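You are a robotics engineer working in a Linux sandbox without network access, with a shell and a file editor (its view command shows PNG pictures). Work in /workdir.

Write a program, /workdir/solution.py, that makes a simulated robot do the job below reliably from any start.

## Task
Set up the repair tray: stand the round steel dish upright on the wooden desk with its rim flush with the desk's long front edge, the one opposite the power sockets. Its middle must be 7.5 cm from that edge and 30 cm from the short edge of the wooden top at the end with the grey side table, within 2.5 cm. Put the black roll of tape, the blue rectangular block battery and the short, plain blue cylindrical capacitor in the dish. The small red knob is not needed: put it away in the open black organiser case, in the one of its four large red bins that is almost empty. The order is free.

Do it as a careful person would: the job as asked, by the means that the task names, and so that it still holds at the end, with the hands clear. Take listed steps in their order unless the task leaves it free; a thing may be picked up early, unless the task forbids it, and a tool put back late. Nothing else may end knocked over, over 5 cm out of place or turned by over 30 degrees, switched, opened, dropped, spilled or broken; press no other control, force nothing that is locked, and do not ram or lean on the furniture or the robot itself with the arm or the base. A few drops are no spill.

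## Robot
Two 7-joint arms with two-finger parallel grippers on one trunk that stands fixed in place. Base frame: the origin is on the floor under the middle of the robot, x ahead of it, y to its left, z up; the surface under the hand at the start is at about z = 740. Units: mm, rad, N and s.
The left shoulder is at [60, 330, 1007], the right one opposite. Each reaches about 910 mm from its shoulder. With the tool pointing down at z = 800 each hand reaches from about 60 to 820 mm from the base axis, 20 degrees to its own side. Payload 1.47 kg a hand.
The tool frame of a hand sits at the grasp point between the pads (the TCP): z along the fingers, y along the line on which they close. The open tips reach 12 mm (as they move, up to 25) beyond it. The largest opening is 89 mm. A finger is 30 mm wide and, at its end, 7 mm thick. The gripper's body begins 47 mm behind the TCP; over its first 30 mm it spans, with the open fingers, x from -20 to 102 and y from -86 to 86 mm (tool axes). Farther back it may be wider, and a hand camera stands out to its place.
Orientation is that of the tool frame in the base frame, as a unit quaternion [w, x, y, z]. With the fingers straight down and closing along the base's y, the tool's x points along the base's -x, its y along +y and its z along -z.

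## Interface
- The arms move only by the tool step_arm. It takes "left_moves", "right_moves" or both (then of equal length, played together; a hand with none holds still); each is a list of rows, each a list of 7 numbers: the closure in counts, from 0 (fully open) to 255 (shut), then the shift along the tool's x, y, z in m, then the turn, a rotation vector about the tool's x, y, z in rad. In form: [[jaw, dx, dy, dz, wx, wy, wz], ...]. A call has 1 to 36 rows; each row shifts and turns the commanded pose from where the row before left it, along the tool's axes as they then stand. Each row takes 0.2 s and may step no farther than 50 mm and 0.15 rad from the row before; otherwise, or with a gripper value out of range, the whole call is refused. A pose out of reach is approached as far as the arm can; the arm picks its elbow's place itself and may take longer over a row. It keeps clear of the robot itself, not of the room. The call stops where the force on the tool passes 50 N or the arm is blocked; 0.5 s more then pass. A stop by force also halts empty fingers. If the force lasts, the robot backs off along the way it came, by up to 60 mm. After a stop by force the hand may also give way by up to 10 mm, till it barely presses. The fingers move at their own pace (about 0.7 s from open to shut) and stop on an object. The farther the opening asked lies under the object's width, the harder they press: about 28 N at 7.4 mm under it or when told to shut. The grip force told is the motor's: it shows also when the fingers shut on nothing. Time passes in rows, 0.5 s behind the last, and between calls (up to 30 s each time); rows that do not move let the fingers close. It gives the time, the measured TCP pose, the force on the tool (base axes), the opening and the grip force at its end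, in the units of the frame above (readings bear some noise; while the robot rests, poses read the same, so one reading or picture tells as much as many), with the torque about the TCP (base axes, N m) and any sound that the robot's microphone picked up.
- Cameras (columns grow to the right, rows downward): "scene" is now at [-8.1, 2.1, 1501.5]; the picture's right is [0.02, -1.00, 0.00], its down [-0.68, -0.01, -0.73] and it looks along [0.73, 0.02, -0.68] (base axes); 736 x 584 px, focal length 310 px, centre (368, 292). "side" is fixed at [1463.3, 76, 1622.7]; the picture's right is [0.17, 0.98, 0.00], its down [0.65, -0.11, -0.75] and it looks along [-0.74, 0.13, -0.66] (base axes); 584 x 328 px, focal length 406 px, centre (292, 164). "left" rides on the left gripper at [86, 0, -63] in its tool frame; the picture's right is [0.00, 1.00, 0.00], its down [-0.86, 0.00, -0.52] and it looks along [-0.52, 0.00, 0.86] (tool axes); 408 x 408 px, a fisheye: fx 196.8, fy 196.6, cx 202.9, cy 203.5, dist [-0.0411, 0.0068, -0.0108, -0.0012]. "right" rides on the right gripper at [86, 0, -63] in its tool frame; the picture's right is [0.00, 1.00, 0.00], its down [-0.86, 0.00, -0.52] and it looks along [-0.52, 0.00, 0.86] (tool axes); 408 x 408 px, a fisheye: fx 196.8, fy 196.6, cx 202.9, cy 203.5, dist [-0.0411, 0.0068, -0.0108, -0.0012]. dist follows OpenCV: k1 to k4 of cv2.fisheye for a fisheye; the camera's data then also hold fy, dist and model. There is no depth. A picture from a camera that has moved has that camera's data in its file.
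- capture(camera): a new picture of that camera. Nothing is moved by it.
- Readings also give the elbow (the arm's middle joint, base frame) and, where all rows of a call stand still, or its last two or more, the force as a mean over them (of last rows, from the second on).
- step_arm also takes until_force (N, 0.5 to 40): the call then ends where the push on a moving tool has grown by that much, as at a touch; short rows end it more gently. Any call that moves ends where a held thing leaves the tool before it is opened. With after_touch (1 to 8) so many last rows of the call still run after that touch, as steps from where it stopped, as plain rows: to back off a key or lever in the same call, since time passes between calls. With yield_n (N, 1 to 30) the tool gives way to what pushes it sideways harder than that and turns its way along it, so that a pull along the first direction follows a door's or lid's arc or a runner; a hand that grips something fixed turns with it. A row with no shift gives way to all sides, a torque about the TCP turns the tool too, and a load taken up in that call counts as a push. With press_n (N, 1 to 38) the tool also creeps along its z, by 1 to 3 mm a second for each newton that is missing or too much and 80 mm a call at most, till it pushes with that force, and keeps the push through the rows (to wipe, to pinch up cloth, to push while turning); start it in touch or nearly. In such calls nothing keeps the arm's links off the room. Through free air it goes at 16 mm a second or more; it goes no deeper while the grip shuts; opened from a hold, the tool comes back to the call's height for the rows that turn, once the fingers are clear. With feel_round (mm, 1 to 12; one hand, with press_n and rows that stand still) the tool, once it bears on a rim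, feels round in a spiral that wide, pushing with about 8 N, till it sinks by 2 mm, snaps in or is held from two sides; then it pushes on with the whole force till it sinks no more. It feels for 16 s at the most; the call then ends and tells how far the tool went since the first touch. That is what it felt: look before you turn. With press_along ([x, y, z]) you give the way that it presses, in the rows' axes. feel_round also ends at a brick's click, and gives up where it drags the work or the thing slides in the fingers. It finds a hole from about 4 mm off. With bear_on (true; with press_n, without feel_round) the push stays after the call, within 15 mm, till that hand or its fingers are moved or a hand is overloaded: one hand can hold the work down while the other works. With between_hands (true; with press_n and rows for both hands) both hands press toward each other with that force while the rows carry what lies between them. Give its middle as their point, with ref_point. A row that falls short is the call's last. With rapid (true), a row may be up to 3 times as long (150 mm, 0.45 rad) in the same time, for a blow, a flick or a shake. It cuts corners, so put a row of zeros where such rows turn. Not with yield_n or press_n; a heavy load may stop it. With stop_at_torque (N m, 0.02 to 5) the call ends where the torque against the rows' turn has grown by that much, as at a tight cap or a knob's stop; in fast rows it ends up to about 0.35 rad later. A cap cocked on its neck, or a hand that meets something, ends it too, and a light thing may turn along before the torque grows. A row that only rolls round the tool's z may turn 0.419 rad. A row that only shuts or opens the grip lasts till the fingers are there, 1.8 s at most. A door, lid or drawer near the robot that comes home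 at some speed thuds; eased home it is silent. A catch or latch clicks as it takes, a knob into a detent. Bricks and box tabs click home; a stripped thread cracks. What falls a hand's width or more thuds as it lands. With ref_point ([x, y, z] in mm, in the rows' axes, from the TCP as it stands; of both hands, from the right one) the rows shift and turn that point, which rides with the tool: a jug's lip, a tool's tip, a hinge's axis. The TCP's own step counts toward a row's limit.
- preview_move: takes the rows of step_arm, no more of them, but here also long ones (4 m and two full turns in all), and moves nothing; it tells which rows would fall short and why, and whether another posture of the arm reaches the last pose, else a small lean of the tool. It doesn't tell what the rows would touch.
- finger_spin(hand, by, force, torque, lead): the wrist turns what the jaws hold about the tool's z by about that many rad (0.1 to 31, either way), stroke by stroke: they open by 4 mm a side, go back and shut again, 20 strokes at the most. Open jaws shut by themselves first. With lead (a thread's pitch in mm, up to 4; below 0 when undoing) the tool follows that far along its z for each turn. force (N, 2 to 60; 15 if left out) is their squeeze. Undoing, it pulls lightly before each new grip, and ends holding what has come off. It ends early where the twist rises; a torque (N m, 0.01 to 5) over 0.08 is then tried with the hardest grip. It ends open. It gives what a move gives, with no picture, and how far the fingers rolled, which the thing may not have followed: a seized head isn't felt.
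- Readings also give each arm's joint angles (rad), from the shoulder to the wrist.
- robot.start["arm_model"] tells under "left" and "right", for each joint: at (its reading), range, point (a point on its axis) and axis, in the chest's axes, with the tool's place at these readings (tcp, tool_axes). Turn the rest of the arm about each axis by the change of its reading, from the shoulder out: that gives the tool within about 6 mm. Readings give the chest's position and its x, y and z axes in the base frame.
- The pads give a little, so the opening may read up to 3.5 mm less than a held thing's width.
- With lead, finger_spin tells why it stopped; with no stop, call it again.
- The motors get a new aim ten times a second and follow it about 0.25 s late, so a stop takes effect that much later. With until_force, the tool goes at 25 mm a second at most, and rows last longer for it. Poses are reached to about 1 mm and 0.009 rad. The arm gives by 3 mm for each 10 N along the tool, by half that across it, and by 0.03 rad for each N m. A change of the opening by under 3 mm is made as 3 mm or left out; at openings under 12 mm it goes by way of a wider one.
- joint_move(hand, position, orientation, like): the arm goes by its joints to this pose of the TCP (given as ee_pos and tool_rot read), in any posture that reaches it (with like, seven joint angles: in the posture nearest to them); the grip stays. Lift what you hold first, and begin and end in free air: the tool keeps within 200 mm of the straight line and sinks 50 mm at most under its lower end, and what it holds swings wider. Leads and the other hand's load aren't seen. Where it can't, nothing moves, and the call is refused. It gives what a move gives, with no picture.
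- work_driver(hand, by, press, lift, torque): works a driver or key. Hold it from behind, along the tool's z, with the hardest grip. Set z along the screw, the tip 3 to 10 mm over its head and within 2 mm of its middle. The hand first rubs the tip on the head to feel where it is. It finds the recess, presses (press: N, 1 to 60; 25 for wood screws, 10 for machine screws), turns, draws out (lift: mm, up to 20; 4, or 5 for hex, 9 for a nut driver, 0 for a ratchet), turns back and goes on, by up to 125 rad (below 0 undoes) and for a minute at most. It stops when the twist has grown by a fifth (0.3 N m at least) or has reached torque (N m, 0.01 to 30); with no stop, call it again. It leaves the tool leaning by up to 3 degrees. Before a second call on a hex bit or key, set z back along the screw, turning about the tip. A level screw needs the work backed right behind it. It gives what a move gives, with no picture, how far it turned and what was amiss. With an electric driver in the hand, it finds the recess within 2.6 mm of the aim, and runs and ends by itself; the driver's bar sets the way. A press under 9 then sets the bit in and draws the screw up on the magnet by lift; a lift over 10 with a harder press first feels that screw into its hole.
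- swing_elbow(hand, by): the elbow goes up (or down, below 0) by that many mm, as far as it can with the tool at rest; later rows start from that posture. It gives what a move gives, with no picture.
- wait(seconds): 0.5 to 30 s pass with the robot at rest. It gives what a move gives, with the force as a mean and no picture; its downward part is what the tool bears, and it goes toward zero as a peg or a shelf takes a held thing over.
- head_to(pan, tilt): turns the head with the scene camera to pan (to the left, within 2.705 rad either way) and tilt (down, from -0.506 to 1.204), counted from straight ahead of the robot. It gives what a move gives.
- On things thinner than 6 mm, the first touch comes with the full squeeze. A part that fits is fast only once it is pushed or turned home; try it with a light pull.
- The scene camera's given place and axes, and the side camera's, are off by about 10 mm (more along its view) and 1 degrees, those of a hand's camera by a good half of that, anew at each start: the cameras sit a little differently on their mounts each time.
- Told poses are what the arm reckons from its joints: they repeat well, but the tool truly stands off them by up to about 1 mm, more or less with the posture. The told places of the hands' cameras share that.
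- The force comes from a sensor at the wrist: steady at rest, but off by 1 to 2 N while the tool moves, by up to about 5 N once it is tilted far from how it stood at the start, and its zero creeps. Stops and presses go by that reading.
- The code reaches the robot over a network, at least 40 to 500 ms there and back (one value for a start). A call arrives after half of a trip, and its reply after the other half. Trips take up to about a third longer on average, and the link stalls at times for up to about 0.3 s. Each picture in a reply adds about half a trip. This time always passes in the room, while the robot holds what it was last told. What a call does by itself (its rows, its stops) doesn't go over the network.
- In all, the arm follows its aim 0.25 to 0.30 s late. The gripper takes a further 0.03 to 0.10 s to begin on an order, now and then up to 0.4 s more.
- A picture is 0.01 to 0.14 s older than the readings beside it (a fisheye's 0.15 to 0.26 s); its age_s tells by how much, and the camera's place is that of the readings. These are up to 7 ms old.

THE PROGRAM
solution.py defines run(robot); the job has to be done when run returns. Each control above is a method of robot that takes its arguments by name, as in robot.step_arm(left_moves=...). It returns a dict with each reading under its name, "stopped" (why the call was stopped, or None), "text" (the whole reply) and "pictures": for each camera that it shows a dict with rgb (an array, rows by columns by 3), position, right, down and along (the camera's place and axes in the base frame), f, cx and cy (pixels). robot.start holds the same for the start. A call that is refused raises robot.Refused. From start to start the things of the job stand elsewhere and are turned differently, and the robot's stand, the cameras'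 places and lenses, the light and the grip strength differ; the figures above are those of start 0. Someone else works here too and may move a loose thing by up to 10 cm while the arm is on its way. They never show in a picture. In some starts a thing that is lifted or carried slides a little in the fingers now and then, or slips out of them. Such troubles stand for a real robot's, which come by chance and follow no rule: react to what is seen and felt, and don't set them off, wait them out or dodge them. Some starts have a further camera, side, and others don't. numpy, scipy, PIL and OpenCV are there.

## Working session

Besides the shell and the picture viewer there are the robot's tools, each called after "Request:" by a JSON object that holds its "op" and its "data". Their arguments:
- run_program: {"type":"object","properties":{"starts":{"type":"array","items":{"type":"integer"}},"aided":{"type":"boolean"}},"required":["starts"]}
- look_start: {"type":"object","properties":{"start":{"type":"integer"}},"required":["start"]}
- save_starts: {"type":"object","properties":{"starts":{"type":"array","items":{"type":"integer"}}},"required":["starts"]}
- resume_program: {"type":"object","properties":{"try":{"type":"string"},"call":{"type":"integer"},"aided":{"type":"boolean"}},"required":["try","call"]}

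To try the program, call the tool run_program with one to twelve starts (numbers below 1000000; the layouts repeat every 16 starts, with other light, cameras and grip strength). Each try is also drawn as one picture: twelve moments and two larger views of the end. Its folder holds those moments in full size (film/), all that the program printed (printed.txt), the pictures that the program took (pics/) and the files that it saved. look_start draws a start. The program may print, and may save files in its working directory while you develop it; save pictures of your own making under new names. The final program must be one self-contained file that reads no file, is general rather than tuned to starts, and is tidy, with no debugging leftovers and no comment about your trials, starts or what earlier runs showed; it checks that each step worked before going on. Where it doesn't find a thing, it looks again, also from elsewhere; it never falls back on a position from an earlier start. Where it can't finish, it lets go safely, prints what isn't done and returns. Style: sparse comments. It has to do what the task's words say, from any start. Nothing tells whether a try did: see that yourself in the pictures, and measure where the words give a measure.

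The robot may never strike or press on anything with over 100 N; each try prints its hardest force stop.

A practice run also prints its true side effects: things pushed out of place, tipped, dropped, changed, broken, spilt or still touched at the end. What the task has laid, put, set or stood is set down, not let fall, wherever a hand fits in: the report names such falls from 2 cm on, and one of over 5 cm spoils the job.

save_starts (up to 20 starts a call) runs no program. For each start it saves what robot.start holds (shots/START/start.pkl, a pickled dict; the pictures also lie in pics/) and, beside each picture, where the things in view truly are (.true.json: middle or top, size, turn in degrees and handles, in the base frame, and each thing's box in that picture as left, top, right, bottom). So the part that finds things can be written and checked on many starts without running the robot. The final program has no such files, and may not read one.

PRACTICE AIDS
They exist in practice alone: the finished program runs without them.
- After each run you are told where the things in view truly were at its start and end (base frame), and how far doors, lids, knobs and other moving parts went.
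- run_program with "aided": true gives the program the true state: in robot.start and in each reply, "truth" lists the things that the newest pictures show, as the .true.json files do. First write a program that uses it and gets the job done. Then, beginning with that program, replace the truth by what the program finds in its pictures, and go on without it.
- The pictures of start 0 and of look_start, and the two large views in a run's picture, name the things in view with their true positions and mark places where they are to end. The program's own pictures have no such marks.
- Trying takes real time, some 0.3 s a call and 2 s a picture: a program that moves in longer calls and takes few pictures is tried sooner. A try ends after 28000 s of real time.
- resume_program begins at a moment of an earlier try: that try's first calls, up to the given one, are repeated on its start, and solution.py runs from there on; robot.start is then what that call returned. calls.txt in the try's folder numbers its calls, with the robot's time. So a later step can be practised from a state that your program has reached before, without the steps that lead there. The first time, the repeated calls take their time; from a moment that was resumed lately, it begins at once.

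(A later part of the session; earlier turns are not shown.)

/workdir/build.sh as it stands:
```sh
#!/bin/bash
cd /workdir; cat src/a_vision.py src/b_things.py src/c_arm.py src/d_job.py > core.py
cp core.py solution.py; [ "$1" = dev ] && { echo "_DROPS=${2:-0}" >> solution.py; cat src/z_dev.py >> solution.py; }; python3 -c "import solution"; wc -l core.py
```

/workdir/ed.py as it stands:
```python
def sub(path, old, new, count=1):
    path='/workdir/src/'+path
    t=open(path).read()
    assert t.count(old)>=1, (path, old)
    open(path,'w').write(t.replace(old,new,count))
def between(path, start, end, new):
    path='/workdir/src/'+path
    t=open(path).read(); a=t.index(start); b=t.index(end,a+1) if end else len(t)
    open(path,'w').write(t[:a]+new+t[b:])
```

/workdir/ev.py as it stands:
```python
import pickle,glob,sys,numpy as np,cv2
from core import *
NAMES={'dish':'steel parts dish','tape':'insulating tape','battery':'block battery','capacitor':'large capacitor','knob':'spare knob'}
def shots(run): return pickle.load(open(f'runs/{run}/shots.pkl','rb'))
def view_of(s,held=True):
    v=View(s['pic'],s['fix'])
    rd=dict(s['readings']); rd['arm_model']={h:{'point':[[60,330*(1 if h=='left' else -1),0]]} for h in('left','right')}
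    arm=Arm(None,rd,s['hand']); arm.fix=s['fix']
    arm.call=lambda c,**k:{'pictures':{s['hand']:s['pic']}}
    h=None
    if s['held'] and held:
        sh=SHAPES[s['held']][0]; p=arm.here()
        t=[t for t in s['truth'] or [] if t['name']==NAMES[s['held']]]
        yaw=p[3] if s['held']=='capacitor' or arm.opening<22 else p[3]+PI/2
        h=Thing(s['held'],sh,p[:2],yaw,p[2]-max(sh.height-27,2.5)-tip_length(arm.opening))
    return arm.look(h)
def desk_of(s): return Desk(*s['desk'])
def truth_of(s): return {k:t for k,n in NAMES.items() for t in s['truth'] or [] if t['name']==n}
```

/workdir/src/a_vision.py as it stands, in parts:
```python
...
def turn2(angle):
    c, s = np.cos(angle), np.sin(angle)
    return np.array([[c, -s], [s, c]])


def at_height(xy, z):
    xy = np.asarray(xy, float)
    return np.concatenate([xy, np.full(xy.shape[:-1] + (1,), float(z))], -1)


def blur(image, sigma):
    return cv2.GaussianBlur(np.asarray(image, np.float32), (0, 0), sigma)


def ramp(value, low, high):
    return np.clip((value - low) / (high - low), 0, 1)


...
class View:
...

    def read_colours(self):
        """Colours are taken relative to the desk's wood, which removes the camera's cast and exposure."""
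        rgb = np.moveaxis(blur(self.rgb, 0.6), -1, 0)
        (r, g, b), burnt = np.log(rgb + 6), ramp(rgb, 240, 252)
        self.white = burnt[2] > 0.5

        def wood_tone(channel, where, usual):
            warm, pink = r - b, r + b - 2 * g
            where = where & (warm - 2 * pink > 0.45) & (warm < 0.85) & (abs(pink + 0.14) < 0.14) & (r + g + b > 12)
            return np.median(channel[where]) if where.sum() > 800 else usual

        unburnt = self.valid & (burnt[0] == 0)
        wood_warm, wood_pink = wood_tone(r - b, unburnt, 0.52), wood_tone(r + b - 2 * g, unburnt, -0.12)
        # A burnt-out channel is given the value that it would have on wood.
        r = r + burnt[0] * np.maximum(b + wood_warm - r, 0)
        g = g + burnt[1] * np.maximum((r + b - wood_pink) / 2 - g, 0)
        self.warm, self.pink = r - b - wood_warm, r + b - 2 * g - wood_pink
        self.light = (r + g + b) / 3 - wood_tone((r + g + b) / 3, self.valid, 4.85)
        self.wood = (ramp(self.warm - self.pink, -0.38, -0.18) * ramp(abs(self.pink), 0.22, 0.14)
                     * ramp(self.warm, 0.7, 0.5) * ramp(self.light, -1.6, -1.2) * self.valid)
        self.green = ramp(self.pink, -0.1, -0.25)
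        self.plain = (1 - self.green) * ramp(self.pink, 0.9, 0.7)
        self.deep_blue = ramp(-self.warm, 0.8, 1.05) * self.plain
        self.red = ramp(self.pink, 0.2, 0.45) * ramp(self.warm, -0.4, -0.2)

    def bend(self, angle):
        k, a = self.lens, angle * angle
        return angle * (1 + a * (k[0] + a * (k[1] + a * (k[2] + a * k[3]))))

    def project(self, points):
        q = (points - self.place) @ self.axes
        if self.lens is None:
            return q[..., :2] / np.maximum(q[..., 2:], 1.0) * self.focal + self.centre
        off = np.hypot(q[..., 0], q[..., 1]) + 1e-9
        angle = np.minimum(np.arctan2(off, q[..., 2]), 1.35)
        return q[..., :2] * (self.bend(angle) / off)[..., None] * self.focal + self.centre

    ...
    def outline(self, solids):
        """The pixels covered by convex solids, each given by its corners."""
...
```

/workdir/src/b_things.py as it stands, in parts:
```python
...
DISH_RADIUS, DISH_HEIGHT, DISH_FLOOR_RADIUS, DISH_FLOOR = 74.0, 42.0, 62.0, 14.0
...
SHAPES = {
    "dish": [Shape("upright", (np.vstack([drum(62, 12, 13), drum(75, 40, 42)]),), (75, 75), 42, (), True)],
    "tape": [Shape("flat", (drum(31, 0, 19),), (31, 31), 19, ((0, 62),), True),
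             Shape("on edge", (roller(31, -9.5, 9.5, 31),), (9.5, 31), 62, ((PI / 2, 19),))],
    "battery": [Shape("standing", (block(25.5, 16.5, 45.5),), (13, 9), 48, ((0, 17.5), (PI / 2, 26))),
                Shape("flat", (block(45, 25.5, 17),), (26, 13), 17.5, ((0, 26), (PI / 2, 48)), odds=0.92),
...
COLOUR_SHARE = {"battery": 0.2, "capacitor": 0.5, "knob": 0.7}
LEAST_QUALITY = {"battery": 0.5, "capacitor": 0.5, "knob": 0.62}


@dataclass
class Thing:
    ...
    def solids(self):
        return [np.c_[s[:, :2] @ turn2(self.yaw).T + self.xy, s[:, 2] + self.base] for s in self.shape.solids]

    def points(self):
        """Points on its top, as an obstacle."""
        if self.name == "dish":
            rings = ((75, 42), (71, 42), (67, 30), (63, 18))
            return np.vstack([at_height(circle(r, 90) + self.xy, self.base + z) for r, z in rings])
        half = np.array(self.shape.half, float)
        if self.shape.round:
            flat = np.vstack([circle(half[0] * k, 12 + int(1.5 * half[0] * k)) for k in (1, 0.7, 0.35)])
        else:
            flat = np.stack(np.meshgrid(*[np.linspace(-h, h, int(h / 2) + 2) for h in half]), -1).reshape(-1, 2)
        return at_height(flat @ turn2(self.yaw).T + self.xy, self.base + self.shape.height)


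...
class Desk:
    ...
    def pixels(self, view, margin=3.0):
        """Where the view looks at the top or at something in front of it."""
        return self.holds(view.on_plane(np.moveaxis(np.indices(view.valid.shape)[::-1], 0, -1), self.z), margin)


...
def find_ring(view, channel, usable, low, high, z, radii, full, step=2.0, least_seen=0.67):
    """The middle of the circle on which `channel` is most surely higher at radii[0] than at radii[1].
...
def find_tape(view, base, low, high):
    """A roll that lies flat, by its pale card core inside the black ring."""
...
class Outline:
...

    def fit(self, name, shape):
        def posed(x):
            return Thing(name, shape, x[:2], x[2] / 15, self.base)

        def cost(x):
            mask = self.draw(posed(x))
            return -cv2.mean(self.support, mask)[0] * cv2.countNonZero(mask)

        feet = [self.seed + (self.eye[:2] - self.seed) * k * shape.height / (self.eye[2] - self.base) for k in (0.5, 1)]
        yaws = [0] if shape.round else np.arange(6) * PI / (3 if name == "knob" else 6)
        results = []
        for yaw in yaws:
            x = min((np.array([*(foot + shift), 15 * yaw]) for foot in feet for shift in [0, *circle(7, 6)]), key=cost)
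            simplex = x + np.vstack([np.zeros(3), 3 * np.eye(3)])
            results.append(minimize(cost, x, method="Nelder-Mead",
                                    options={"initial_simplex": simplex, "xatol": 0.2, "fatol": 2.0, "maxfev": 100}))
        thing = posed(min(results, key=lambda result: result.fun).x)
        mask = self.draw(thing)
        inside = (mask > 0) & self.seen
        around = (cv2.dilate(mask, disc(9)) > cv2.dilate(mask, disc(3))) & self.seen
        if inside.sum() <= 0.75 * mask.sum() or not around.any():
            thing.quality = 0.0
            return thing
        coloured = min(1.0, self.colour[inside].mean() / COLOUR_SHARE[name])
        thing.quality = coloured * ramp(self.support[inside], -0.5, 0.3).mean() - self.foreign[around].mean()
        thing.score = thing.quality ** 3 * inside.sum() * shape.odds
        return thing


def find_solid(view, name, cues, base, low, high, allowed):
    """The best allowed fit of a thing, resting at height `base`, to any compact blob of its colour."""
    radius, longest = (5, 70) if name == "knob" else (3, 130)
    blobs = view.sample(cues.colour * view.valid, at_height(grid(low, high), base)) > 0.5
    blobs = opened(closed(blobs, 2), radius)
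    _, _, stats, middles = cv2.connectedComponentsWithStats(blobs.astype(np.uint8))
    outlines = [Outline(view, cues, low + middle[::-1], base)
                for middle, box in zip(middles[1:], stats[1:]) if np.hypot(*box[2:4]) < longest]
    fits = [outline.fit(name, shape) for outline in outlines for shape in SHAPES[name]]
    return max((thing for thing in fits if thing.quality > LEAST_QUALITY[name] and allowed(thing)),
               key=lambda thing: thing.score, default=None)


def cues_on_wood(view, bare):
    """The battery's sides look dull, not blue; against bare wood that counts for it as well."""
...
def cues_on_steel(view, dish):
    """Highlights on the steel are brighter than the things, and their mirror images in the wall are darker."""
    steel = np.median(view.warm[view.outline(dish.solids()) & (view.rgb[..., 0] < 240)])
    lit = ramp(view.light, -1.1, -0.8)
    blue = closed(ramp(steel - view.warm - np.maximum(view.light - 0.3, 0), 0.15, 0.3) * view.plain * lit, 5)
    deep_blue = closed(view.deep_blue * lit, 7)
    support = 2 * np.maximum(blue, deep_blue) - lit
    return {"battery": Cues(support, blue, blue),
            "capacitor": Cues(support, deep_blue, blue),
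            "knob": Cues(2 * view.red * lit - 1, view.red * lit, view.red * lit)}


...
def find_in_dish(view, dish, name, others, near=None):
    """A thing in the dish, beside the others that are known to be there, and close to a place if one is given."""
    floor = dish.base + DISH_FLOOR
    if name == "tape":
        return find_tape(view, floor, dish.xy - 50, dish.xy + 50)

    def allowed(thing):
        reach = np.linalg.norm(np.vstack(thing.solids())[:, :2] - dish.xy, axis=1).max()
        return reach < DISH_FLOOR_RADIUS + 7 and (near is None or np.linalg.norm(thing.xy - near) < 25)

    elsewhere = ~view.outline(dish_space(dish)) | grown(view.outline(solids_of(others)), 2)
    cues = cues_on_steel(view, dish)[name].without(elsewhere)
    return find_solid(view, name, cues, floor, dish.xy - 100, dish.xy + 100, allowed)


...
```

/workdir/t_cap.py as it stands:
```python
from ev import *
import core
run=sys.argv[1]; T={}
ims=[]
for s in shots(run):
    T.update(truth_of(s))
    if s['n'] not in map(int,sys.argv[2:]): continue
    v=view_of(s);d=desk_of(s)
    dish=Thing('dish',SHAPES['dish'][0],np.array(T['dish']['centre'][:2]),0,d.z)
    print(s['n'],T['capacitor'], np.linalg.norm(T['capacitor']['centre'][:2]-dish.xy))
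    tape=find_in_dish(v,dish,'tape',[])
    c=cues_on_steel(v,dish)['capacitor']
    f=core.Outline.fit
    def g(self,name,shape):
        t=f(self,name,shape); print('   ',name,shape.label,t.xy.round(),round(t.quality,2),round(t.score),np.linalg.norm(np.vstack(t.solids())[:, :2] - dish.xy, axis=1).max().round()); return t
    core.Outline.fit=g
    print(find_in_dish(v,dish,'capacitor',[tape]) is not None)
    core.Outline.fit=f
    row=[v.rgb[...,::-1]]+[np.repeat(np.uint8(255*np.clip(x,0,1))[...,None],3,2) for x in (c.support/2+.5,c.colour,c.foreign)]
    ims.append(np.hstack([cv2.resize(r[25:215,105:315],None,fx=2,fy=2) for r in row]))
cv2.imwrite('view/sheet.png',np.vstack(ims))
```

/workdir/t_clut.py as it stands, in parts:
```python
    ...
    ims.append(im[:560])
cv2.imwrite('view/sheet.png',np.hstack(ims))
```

```bash
cd /workdir; cat > t_cue.py <<'E'
from ev import *
name=sys.argv[1]; ims=[]
for a in sys.argv[2:]:
    run,n=a.split(':'); s={s['n']:s for s in shots(run)}[int(n)]
    v=view_of(s);d=desk_of(s); T={}
    for q in shots(run):
        if q['n']<=s['n']: T.update(truth_of(q))
    c=cues_on_wood(v,d.pixels(v))['knob' if name=='tape' else name]
    x,y=np.rint(v.project(np.array(T[name]['centre']))).astype(int); h=40 if name=='tape' else 25
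    pad=lambda im:cv2.resize(cv2.copyMakeBorder(im,h,h,h,h,0)[y:y+2*h,x:x+2*h],(200,200),interpolation=cv2.INTER_NEAREST)
    g=lambda x:np.repeat(np.uint8(255*np.clip(x,0,1))[...,None],3,2)
    ims.append(np.vstack([pad(v.rgb[...,::-1].copy())]+[pad(g(x)) for x in ((c.support/2+.5,c.foreign,v.warm/2+.5) if name!='tape' else (v.light/3+.5,v.warm/2+.5,(v.light+v.warm)/4+.5))]))
    print(n,[(k,[round(float(z),2) for z in ch[y,x-9:x+10:3]]) for k,ch in (('warm',v.warm),('pink',v.pink),('light',v.light))])
cv2.imwrite('view/sheet.png',np.hstack(ims))
E
python3 t_cue.py knob 011_start24:{31,34,37,80,83,87,73}; cp view/sheet.png view/a.png; python3 t_cue.py tape 011_start24:{93,151} >/dev/null; python3 -c "
import cv2,numpy as np
cv2.imwrite('view/sheet.png',np.hstack([cv2.imread('view/a.png'),cv2.imread('view/sheet.png')]))"
```

```text
31 [('warm', [-0.0, 0.16, 0.29, 0.42, 0.27, 0.0, 0.0]), ('pink', [0.02, 0.26, 0.5, 0.63, 0.48, 0.21, 0.0]), ('light', [-0.17, -0.59, -0.66, -0.77, -0.66, -0.25, -0.05])]
34 [('warm', [-0.11, -0.0, -0.0, -0.0, 0.5, 1.05, 0.09]), ('pink', [0.2, 0.39, 0.39, 0.41, 0.69, 0.76, 0.11]), ('light', [-0.47, -0.46, -0.49, -0.43, -0.89, -1.28, -0.53])]
37 [('warm', [0.24, 0.92, -0.06, 0.0, -0.16, 0.0, 0.0]), ('pink', [0.32, 0.71, 0.36, 0.43, 0.26, 0.42, 0.08]), ('light', [-1.26, -1.64, -0.25, -0.15, -0.29, -0.18, -0.0])]
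80 [('warm', [0.0, 0.0, 0.0, 0.0, 0.0, 0.0, 0.0]), ('pink', [0.0, 0.0, 0.0, 0.0, 0.0, 0.0, 0.0]), ('light', [0.06, 0.08, 0.08, 0.07, 0.07, 0.07, 0.05])]
83 [('warm', [0.01, 0.0, 0.08, 0.5, 0.08, 0.0, -0.03]), ('pink', [0.29, 0.32, 0.41, 0.77, 0.41, 0.3, 0.25]), ('light', [-0.52, -0.5, -0.57, -1.42, -0.6, -0.46, -0.48])]
87 [('warm', [0.0, 0.18, 0.27, 0.26, 0.2, 0.0, 0.0]), ('pink', [0.08, 0.33, 0.47, 0.47, 0.33, 0.01, 0.0]), ('light', [-0.25, -0.59, -0.62, -0.62, -0.61, -0.13, -0.03])]
73 [('warm', [0.05, 0.51, 0.71, 0.71, 0.69, 0.14, 0.01]), ('pink', [0.08, 0.65, 0.95, 0.96, 0.8, 0.14, -0.0]), ('light', [-0.16, -0.35, -0.4, -0.4, -0.41, -0.08, -0.0])]
```

View /workdir/view/sheet.png

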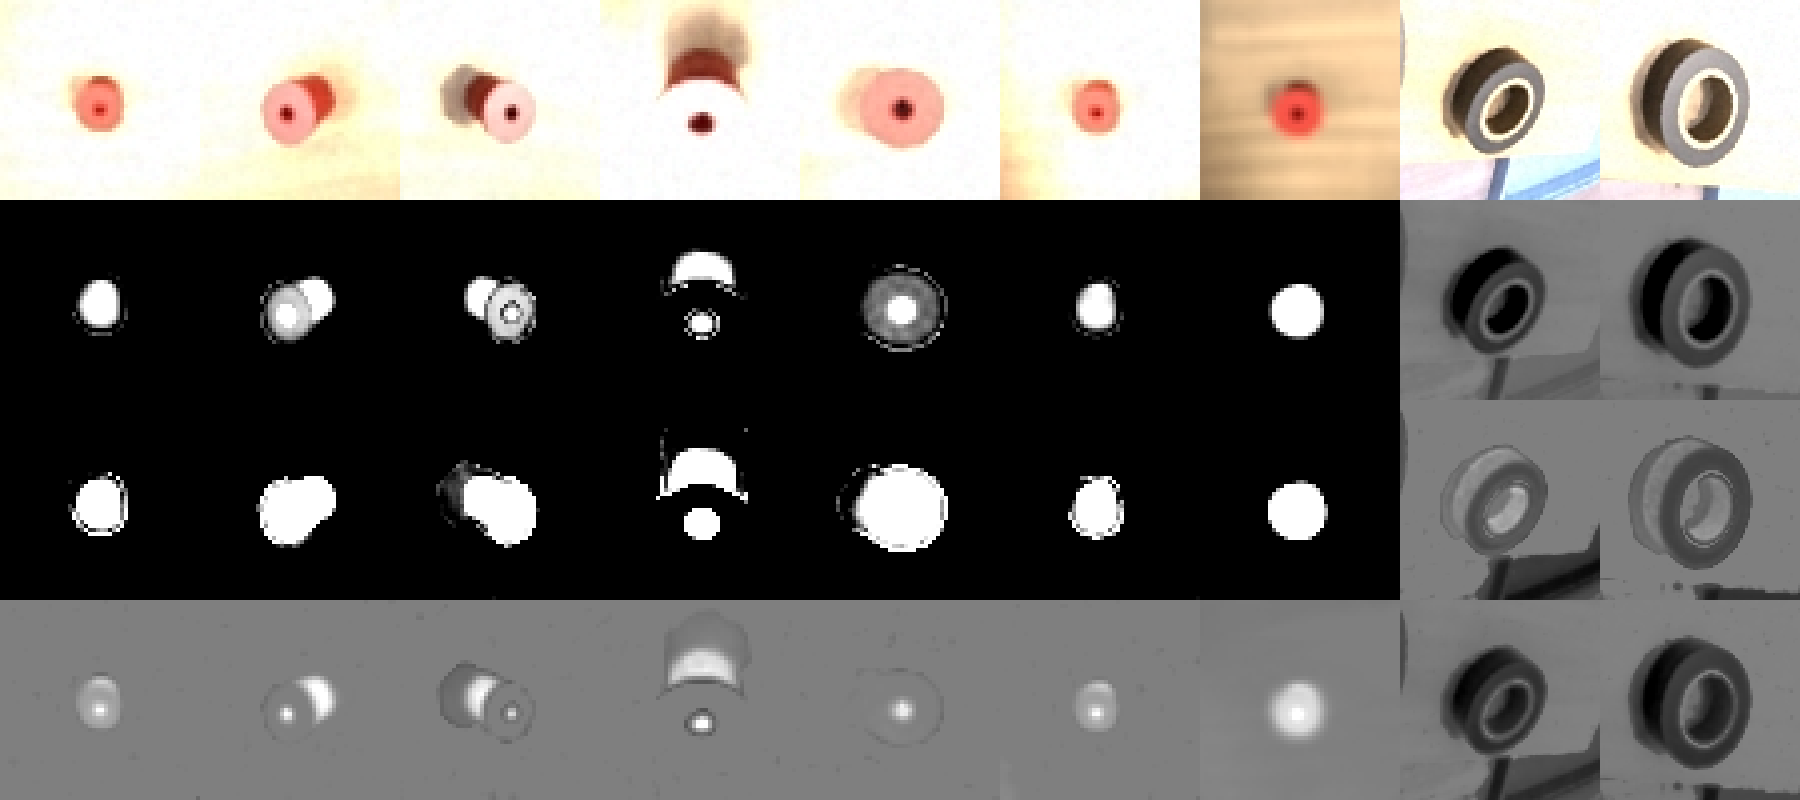

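```bash
cd /workdir; python3 - <<'E'
from ed import *
sub('a_vision.py','''        self.red = ramp(self.pink, 0.2, 0.45) * ramp(self.warm, -0.4, -0.2)
''','''        self.red = ramp(self.pink * (1 + 0.7 * burnt[0]), 0.2, 0.45) * ramp(self.warm, -0.4, -0.2)
''')
E
./build.sh; python3 t_cap.py 011_start24 370 387 151
```

```text
1338 core.py
151 {'name': 'large capacitor', 'centre': [576.0, 142.0, 748.0], 'size': [16.0, 38.0, 16.0], 'yaw': 178.0, 'tilt': 0, 'foot_top_z': [740.0, 756.0]} 150.56227947264878
False
370 {'name': 'large capacitor', 'centre': [485.0, 175.0, 762.0], 'size': [16.0, 38.0, 16.0], 'yaw': 2.0, 'tilt': 104, 'foot_top_z': [753.0, 772.0]} 55.08175741568164
    capacitor lying [494. 180.] 0.63 237 73.0
    capacitor standing [490. 182.] 0.32 20 68.0
False
387 {'name': 'large capacitor', 'centre': [480.0, 150.0, 762.0], 'size': [16.0, 38.0, 16.0], 'yaw': 3.0, 'tilt': 103, 'foot_top_z': [753.0, 772.0]} 56.08029957123981
    capacitor lying [486. 155.] 0.56 167 75.0
    capacitor standing [484. 158.] 0.36 27 68.0
False
```

View /workdir/view/sheet.png

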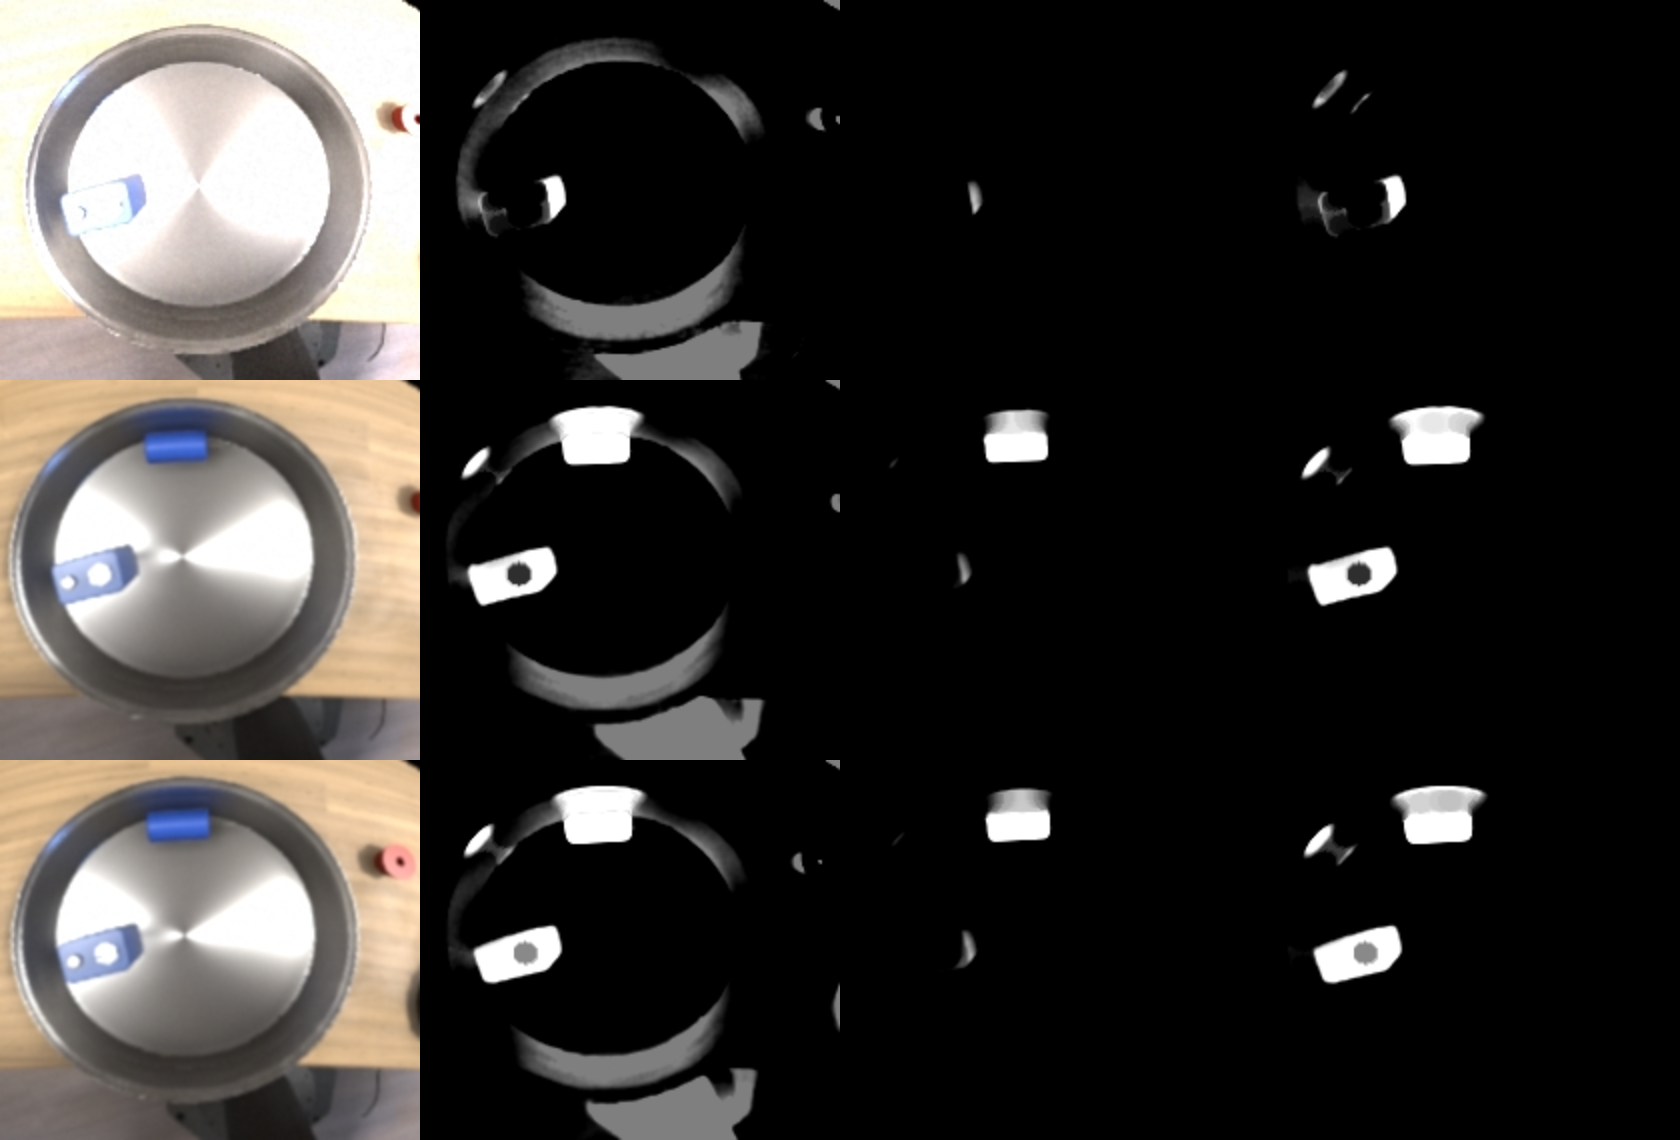

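```bash
cd /workdir; python3 - <<'E'
from ed import *
sub('b_things.py','''    def fit(self, name, shape):
        def posed(x):
            return Thing(name, shape, x[:2], x[2] / 15, self.base)
''','''    def fit(self, name, shape, dish):
        def posed(x):
            thing = Thing(name, shape, x[:2], x[2] / 15, self.base)
            return thing.kept_within(dish) if dish else thing
''')
sub('b_things.py','''    def points(self):
''','''    def kept_within(self, dish):
        """The thing, drawn towards the dish's middle as far as it would reach into the wall."""
        excess = np.linalg.norm(np.vstack(self.solids())[:, :2] - dish.xy, axis=1).max() - DISH_FLOOR_RADIUS - 3
        out = self.xy - dish.xy
        return replace(self, xy=self.xy - out * excess / np.linalg.norm(out)) if excess > 0 else self

    def points(self):
''')
sub('b_things.py','''def find_solid(view, name, cues, base, low, high, allowed):
''','''def find_solid(view, name, cues, base, low, high, allowed, dish=None):
''')
sub('b_things.py','outline.fit(name, shape) for','outline.fit(name, shape, dish) for')
sub('b_things.py','''        reach = np.linalg.norm(np.vstack(thing.solids())[:, :2] - dish.xy, axis=1).max()
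        return reach < DISH_FLOOR_RADIUS + 7 and (near is None or np.linalg.norm(thing.xy - near) < 25)
''','''        if near is not None and np.linalg.norm(thing.xy - near) < 25:
            return True
        return thing.quality > SURE_IN_DISH
''')
sub('b_things.py','dish.xy + 100, allowed)','dish.xy + 100, allowed, dish)')
sub('b_things.py','''"knob": 0.62}
''','''"knob": 0.62}
SURE_IN_DISH = 0.65
''')
sub('b_things.py','''    """A thing in the dish, beside the others that are known to be there, and close to a place if one is given."""
''','''    """A thing in the dish, beside the others known to be there; near an expected place a weaker fit will do."""
''')
E
./build.sh; sed -i 's/def g(self,name,shape):/def g(self,name,shape,dish):/; s/f(self,name,shape);/f(self,name,shape,dish);/' t_cap.py; python3 t_cap.py 011_start24 370 387; python3 t_cap.py 010_start19 111 | cut -c1-100;  export OMP_NUM_THREADS=1; timeout 560 python3 t_all.py 010 011_start2[0-4] | cut -c1-1500
```

```text
1347 core.py
370 {'name': 'large capacitor', 'centre': [485.0, 175.0, 762.0], 'size': [16.0, 38.0, 16.0], 'yaw': 2.0, 'tilt': 104, 'foot_top_z': [753.0, 772.0]} 55.08175741568164
    capacitor lying [486. 181.] 0.69 303 65.0
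    capacitor standing [487. 181.] 0.29 14 65.0
True
387 {'name': 'large capacitor', 'centre': [480.0, 150.0, 762.0], 'size': [16.0, 38.0, 16.0], 'yaw': 3.0, 'tilt': 103, 'foot_top_z': [753.0, 772.0]} 56.08029957123981
    capacitor lying [480. 157.] 0.74 375 65.0
    capacitor standing [481. 157.] 0.32 19 65.0
True
111 {'name': 'large capacitor', 'centre': [475.0, 186.0, 773.0], 'size': [16.0, 38.0, 16.0], 'yaw': 
    capacitor lying [475. 187.] 0.65 260 65.0
    capacitor standing [478. 187.] 0.9 402 63.0
True
010_start16 {'n': 71, 'in': 18} #99 IN tape missed; #111 capa(standing) q0.54 e0 d206; #111 LOW batt 0.70; #111 LOW capa 0.54; #114 IN tape missed; #117 LOW batt 0.63; #138 capa(standing) q0.82 e2 d82; #144 LOW batt 0.61; #156 IN tape missed; #159 LOW capa 0.51; #211 IN tape missed
010_start17 {'n': 111, 'in': 10} #101 IN FALSE knob q0.81; #155 LOW capa 0.59; #180 IN FALSE knob q0.81
010_start18 {'n': 71, 'in': 10} #34 batt(on edge) q0.58 e248 d173; #34 LOW batt 0.58; #90 LOW capa 0.54; #99 IN FALSE knob q0.74
010_start19 {'n': 78, 'in': 30} #55 capa(lying) q0.52 e64 d152; #55 LOW capa 0.52; #93 batt(flat) q0.83 e16 d239; #93 capa(standing) q0.60 e9 d279; #93 LOW capa 0.60; #126 batt(flat) q0.85 e16 d238; #132 IN capacitor missed; #135 IN capacitor missed; #168 batt(flat) q0.85 e16 d237; #174 IN capacitor missed; #210 batt(flat) q0.86 e16 d237; #216 IN capacitor missed; #219 IN capacitor missed
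011_start20 {'n': 33, 'in': 7} #90 capa(standing) q0.77 e5 d131; #93 batt(flat) q0.97 e15 d103
011_start21 {'n': 43, 'in': 12} #85 batt(flat) q0.93 e14 d223; #124 IN batt(standing) q0.74 e7
011_start22 {'n': 34, 'in': 6} 
011_start23 {'n': 38, 'in': 7} #37 batt(on edge) q0.97 e12 d175
011_start24 {'n': 319, 'in': 53} #93 MISS tape; #141 MISS knob; #151 knob(lying) q0.67 e332 d222; #151 MISS tape; #151 LOW knob 0.67; #151 IN battery missed; #157 MISS knob; #163 MISS tape; #193 MISS tape; #193 IN battery missed; #199 MISS knob; #205 MISS tape; #235 MISS tape; #235 IN battery missed; #238 IN FALSE knob q0.67; #241 MISS knob; #247 MISS tape; #247 LOW knob 0.69
```

```bash
cd /workdir; cat > t_in.py <<'E'
from ev import *
ims=[]
for a in sys.argv[1:]:
    run,n=a.split(':'); s={s['n']:s for s in shots(run)}[int(n)]; v=view_of(s)
    g=lambda x:np.repeat(np.uint8(255*np.clip(x,0,1))[...,None],3,2)
    ims.append(np.vstack([cv2.resize(r[25:215,105:315],None,fx=1.6,fy=1.6) for r in (v.rgb[...,::-1],g(v.red),g((v.light+v.warm)/4+.5))]))
    T={}
    for q in shots(run):
        if q['n']<=s['n']: T.update(truth_of(q))
    c=np.array(T['dish']['centre'][:2]); z=s['desk'][2]+33
    print(n,T['tape']['centre'],find_ring(v,v.light+v.warm,v.valid,c-50,c+50,z,(18.3,25),0.7,step=1.5))
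cv2.imwrite('view/sheet.png',np.hstack(ims))
E
python3 t_in.py 010_start16:99 010_start16:156 010_start17:101 010_start18:99 011_start24:238
```

```text
99 [440.0, 238.0, 763.0] (array([432.5, 290. ]), np.float32(0.7984281))
156 [444.0, 242.0, 763.0] (array([432.5, 290. ]), np.float32(0.79382837))
101 [471.0, 214.0, 749.0] (array([505. , 385.5]), np.float32(0.51955885))
99 [335.0, 162.0, 771.0] (array([340.5, 279. ]), np.float32(0.4533273))
238 [400.0, -13.0, 749.0] (array([434.5, 126. ]), np.float32(0.5263181))
```

View /workdir/view/sheet.png

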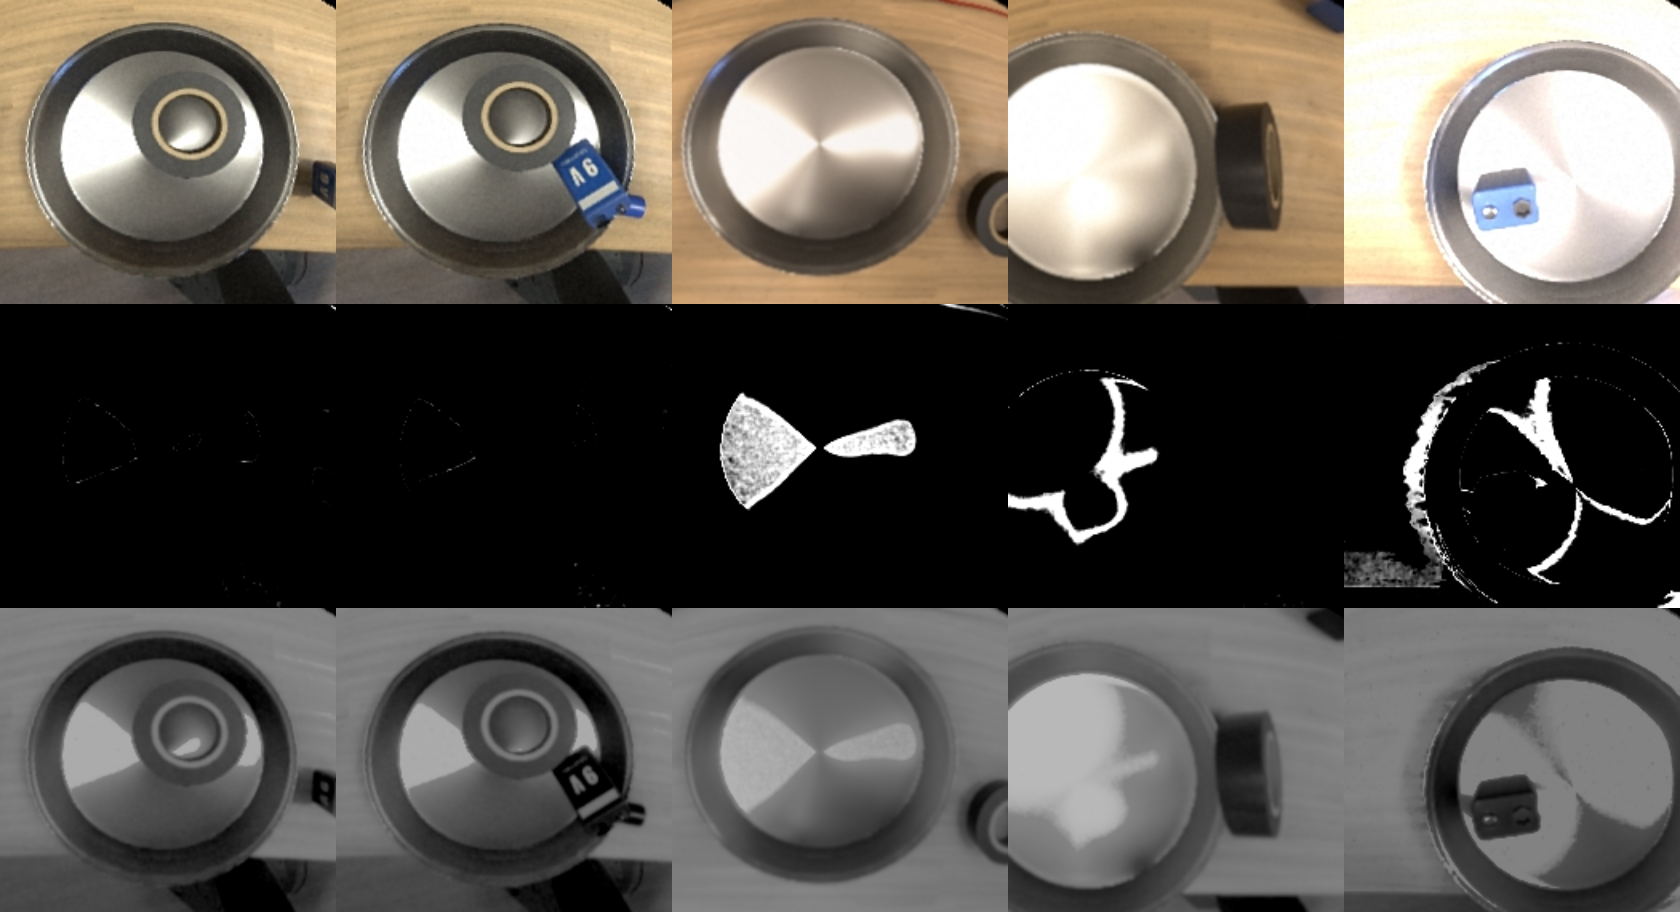

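```bash
cd /workdir; python3 - <<'E'
from ed import *
between('a_vision.py','''    def read_colours(self):
''','''    def bend(''','''    def read_colours(self, on_wood=True):
        """Colours are taken relative to the desk's wood, which removes the camera's cast and exposure.

        On wood, a burnt-out channel is given the value that wood would have."""
        rgb = np.moveaxis(blur(self.rgb, 0.6), -1, 0)
        r, g, b = np.log(rgb + 6)
        self.white = rgb.min(0) > 235

        def wood_tone(channel, where, usual):
            warm, pink = r - b, r + b - 2 * g
            where = where & (warm - 2 * pink > 0.45) & (warm < 0.85) & (abs(pink + 0.14) < 0.14) & (r + g + b > 12)
            return np.median(channel[where]) if where.sum() > 800 else usual

        unburnt = self.valid & (rgb[0] < 240)
        wood_warm, wood_pink = wood_tone(r - b, unburnt, 0.52), wood_tone(r + b - 2 * g, unburnt, -0.12)
        burnt, pale = on_wood * ramp(rgb[0], 240, 252), ramp(rgb[1], 200, 225)
        r = r + burnt * np.maximum(b + wood_warm - r, 0)
        g = g + burnt * pale * np.maximum((r + b - wood_pink) / 2 - g, 0)
        self.warm, self.pink = r - b - wood_warm, r + b - 2 * g - wood_pink
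        self.light = (r + g + b) / 3 - wood_tone((r + g + b) / 3, self.valid, 4.85)
        self.wood = (ramp(self.warm - self.pink, -0.38, -0.18) * ramp(abs(self.pink), 0.22, 0.14)
                     * ramp(self.warm, 0.7, 0.5) * ramp(self.light, -1.6, -1.2) * self.valid)
        self.green = ramp(self.pink, -0.1, -0.25)
        self.plain = (1 - self.green) * ramp(self.pink, 0.9, 0.7)
        self.deep_blue = ramp(-self.warm, 0.8, 1.05) * self.plain
        self.red = ramp(self.pink * (1 + 0.7 * burnt * (1 - pale)), 0.2, 0.45) * ramp(self.warm, -0.4, -0.2)

''')
sub('b_things.py','''    floor = dish.base + DISH_FLOOR
    if name == "tape":
        return find_tape(view, floor, dish.xy - 50, dish.xy + 50)
''','''    view, floor = copy(view), dish.base + DISH_FLOOR
    view.read_colours(on_wood=False)
    if name == "tape":
        return find_tape(view, floor, dish.xy - 36, dish.xy + 37)
''')
sub('b_things.py','''view.warm[view.outline(dish.solids()) & (view.rgb[..., 0] < 240)]''','''view.warm[view.outline(dish.solids())]''')
E
./build.sh; export OMP_NUM_THREADS=1; timeout 570 python3 t_all.py 010 011 | cut -c1-1500
```

```text
1350 core.py
010_start16 {'n': 71, 'in': 18} #111 capa(standing) q0.54 e0 d206; #111 LOW batt 0.70; #111 LOW capa 0.54; #117 LOW batt 0.63; #138 capa(standing) q0.82 e2 d82; #144 LOW batt 0.61; #159 LOW capa 0.51
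010_start17 {'n': 111, 'in': 10} #155 LOW capa 0.59
010_start18 {'n': 71, 'in': 10} #34 batt(on edge) q0.58 e248 d173; #34 LOW batt 0.58; #90 LOW capa 0.54
010_start19 {'n': 78, 'in': 30} #55 capa(lying) q0.52 e64 d152; #55 LOW capa 0.52; #93 batt(flat) q0.83 e16 d239; #93 capa(standing) q0.60 e9 d279; #93 LOW capa 0.60; #126 batt(flat) q0.85 e16 d238; #132 IN capacitor missed; #135 IN capacitor missed; #168 batt(flat) q0.85 e16 d237; #174 IN capacitor missed; #210 batt(flat) q0.86 e16 d237; #216 IN capacitor missed; #219 IN capacitor missed
011_start20 {'n': 33, 'in': 7} #90 capa(standing) q0.77 e5 d131; #93 batt(flat) q0.97 e15 d103
011_start21 {'n': 43, 'in': 12} #85 batt(flat) q0.93 e14 d223; #124 IN batt(standing) q0.74 e7; #134 IN batt(standing) q0.74 e7
011_start22 {'n': 34, 'in': 6} 
011_start23 {'n': 38, 'in': 7} #37 batt(on edge) q0.97 e12 d175
011_start24 {'n': 310, 'in': 53} #37 MISS knob; #93 MISS tape; #141 MISS knob; #151 MISS tape; #151 IN battery missed; #157 MISS knob; #163 MISS tape; #193 MISS tape; #193 IN battery missed; #199 MISS knob; #205 MISS tape; #235 MISS tape; #235 IN battery missed; #241 MISS knob; #247 MISS tape
011_start25 {'n': 34, 'in': 7} 
011_start26 {'n': 34, 'in': 7} 
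011_start27 {'n': 41, 'in': 7} 
011_start28 {'n': 34, 'in': 7} #126 IN batt(standing) q0.90 e7
011_start29 {'n': 31, 'in': 7} 
011_start30 {'n': 33, 'in': 7} 
011_start31 {'n': 33, 'in': 6} 
```

```bash
cd /workdir; export OMP_NUM_THREADS=1; timeout 570 python3 t_all.py 007 008 009 | cut -c1-1500
```

```text
007_start0 {'n': 38, 'in': 7} #143 IN batt(standing) q0.82 e11
007_start1 {'n': 71, 'in': 15} #31 MISS batt; #36 MISS tape; #62 MISS batt; #66 MISS tape; #133 LOW capa 0.69
007_start2 {'n': 40, 'in': 8} 
008_start3 {'n': 36, 'in': 6} #91 capa(standing) q0.74 e1 d135
008_start4 {'n': 32, 'in': 7} 
008_start5 {'n': 33, 'in': 7} #106 IN batt(standing) q0.89 e9; #125 IN batt(standing) q0.90 e9
008_start6 {'n': 36, 'in': 6} 
008_start7 {'n': 34, 'in': 7} 
008_start8 {'n': 31, 'in': 6} #70 batt(on edge) q0.82 e14 d156
009_start10 {'n': 33, 'in': 7} 
009_start11 {'n': 33, 'in': 7} 
009_start12 {'n': 32, 'in': 7} 
009_start13 {'n': 30, 'in': 7} 
009_start14 {'n': 32, 'in': 7} 
009_start15 {'n': 36, 'in': 7} 
009_start9 {'n': 34, 'in': 7} #68 LOW capa 0.68
```

```bash
cd /workdir; sed -n '/#89 /,/#100 /p' runs/011_start20/log.txt | cut -c1-180; grep -h -B6 "pick .* battery" runs/0{07,08,09,11}*/log.txt | grep -o "batt[^|]*" | grep "@" | sed 's/@.* q/ q/' | tr '\n' ';'; python3 t_cue.py battery 011_start20:93 011_start23:37 011_start21:85 008_start8:70 010_start19:93 >/dev/null
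```

```text
  #89 160.8s l 479,25,813 y0.33 o88.8 F[0.1, 0.0, -0.1]  [capacitor 445,-43,748 t131]
  #90 pic
  find_on_desk batt@593,-79,740 q0.96 e0.4/-13deg | capa(standing)@455,-38,740 q0.78 e5.6
  #91 163.2s l 456,-39,816 y0.33 o88.8 F[0.1, -0.8, 0.8] 
  #93 pic
  find_on_desk batt(flat)@602,-91,740 q0.97 e14.8/88deg | capa@450,-42,740 q0.86 e1.4/1deg
  #94 166.5s l 450,-42,812 y0.38 o44.5 F[0.2, -0.1, -0.1] 
  #95 169.0s l 450,-42,767 y0.39 o44.5 F[-0.1, 0.1, 0.0] 
  #96 170.6s l 450,-42,767 y0.39 o16.0 F[0.1, 0.0, 0.2]  [capacitor 446,-44,748 t124]
  pick left capacitor w16 o44 room43.1
  plan_in_dish ('-33,18', np.float64(1.06))
  #97 173.7s l 344,171,825 y1.06 o16.0 F[0.1, -0.1, -0.5]  [capacitor 341,166,806 t120]
  #99 pic
  see_dish ('2,2', 'dish@379,154,740 q0.93 e3.5')
  #100 176.0s l 346,172,825 y1.06 o16.0 F[0.2, 0.2, -0.3]  [capacitor 343,168,805 t120]
batt q0.93 e1.3/-2deg ;batt q0.96 e1.1/-0deg;batt q0.83 e0.8/-4deg ;batt q0.93 e0.3/-1deg;batt q0.95 e0.7/-0deg;batt q0.95 e2.2/0deg ;batt q0.97 e0.8/3deg;batt q0.97 e0.6/0deg;batt q0.96 e1.4/-0deg;batt q0.98 e1.2/-2deg;batt q0.95 e1.6/-1deg;batt q0.95 e1.4/3deg;batt q0.94 e1.6/-1deg;batt q0.96 e1.5/-1deg;batt q0.95 e0.8/-2deg;batt q0.93 e0.8/3deg;batt q0.95 e1.7/1deg;batt q0.96 e0.7/1deg;batt q0.95 e1.3/-1deg;batt q0.96 e2.1/0deg;batt q0.94 e1.0/-3deg;batt q0.94 e1.4/4deg;batt q0.95 e2.9/3deg;batt q0.94 e1.4/0deg;batt q0.95 e1.6/2deg;batt q0.94 e0.3/-3deg;batt q0.97 e0.9/-0deg;batt q0.95 e1.8/-2deg;
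```

View /workdir/view/sheet.png

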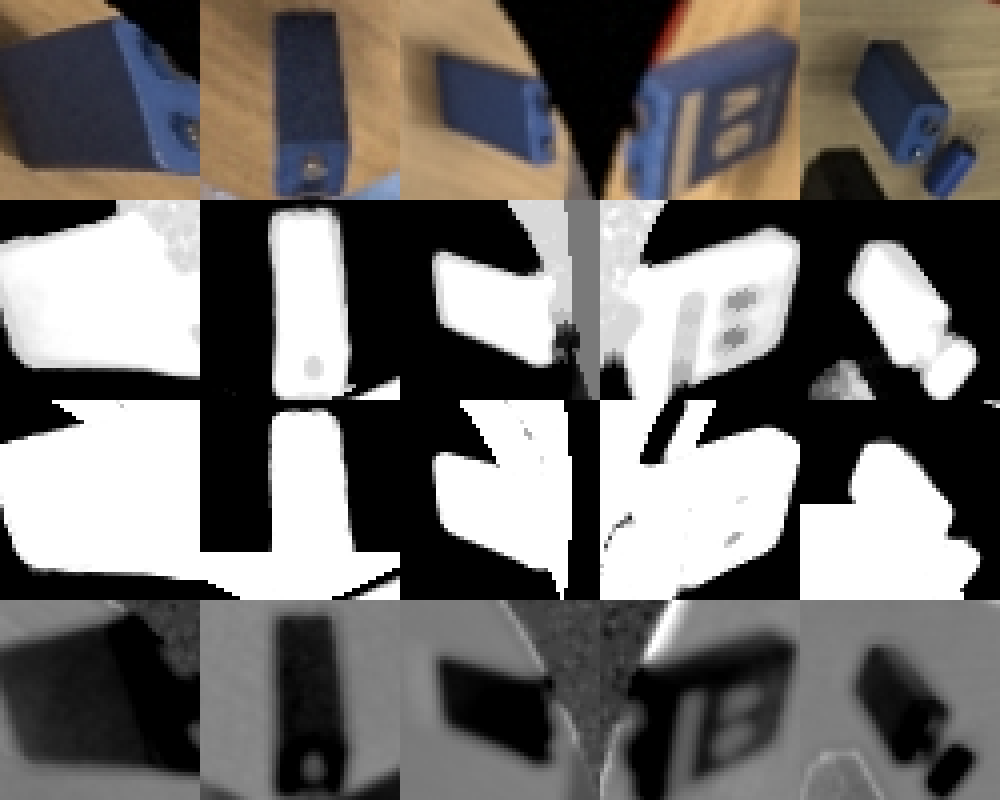

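```bash
cd /workdir; python3 - <<'E'
from ed import *
sub('b_things.py','''        return at_height(flat @ turn2(self.yaw).T + self.xy, self.base + self.shape.height)
''','''        # Seen from aside, a standing battery can pass for a lying one.
        tallest = SHAPES["battery"][0] if self.name == "battery" else self.shape
        return at_height(flat @ turn2(self.yaw).T + self.xy, self.base + tallest.height)
''')
E
./build.sh dev 0
```

```text
1352 core.py
```

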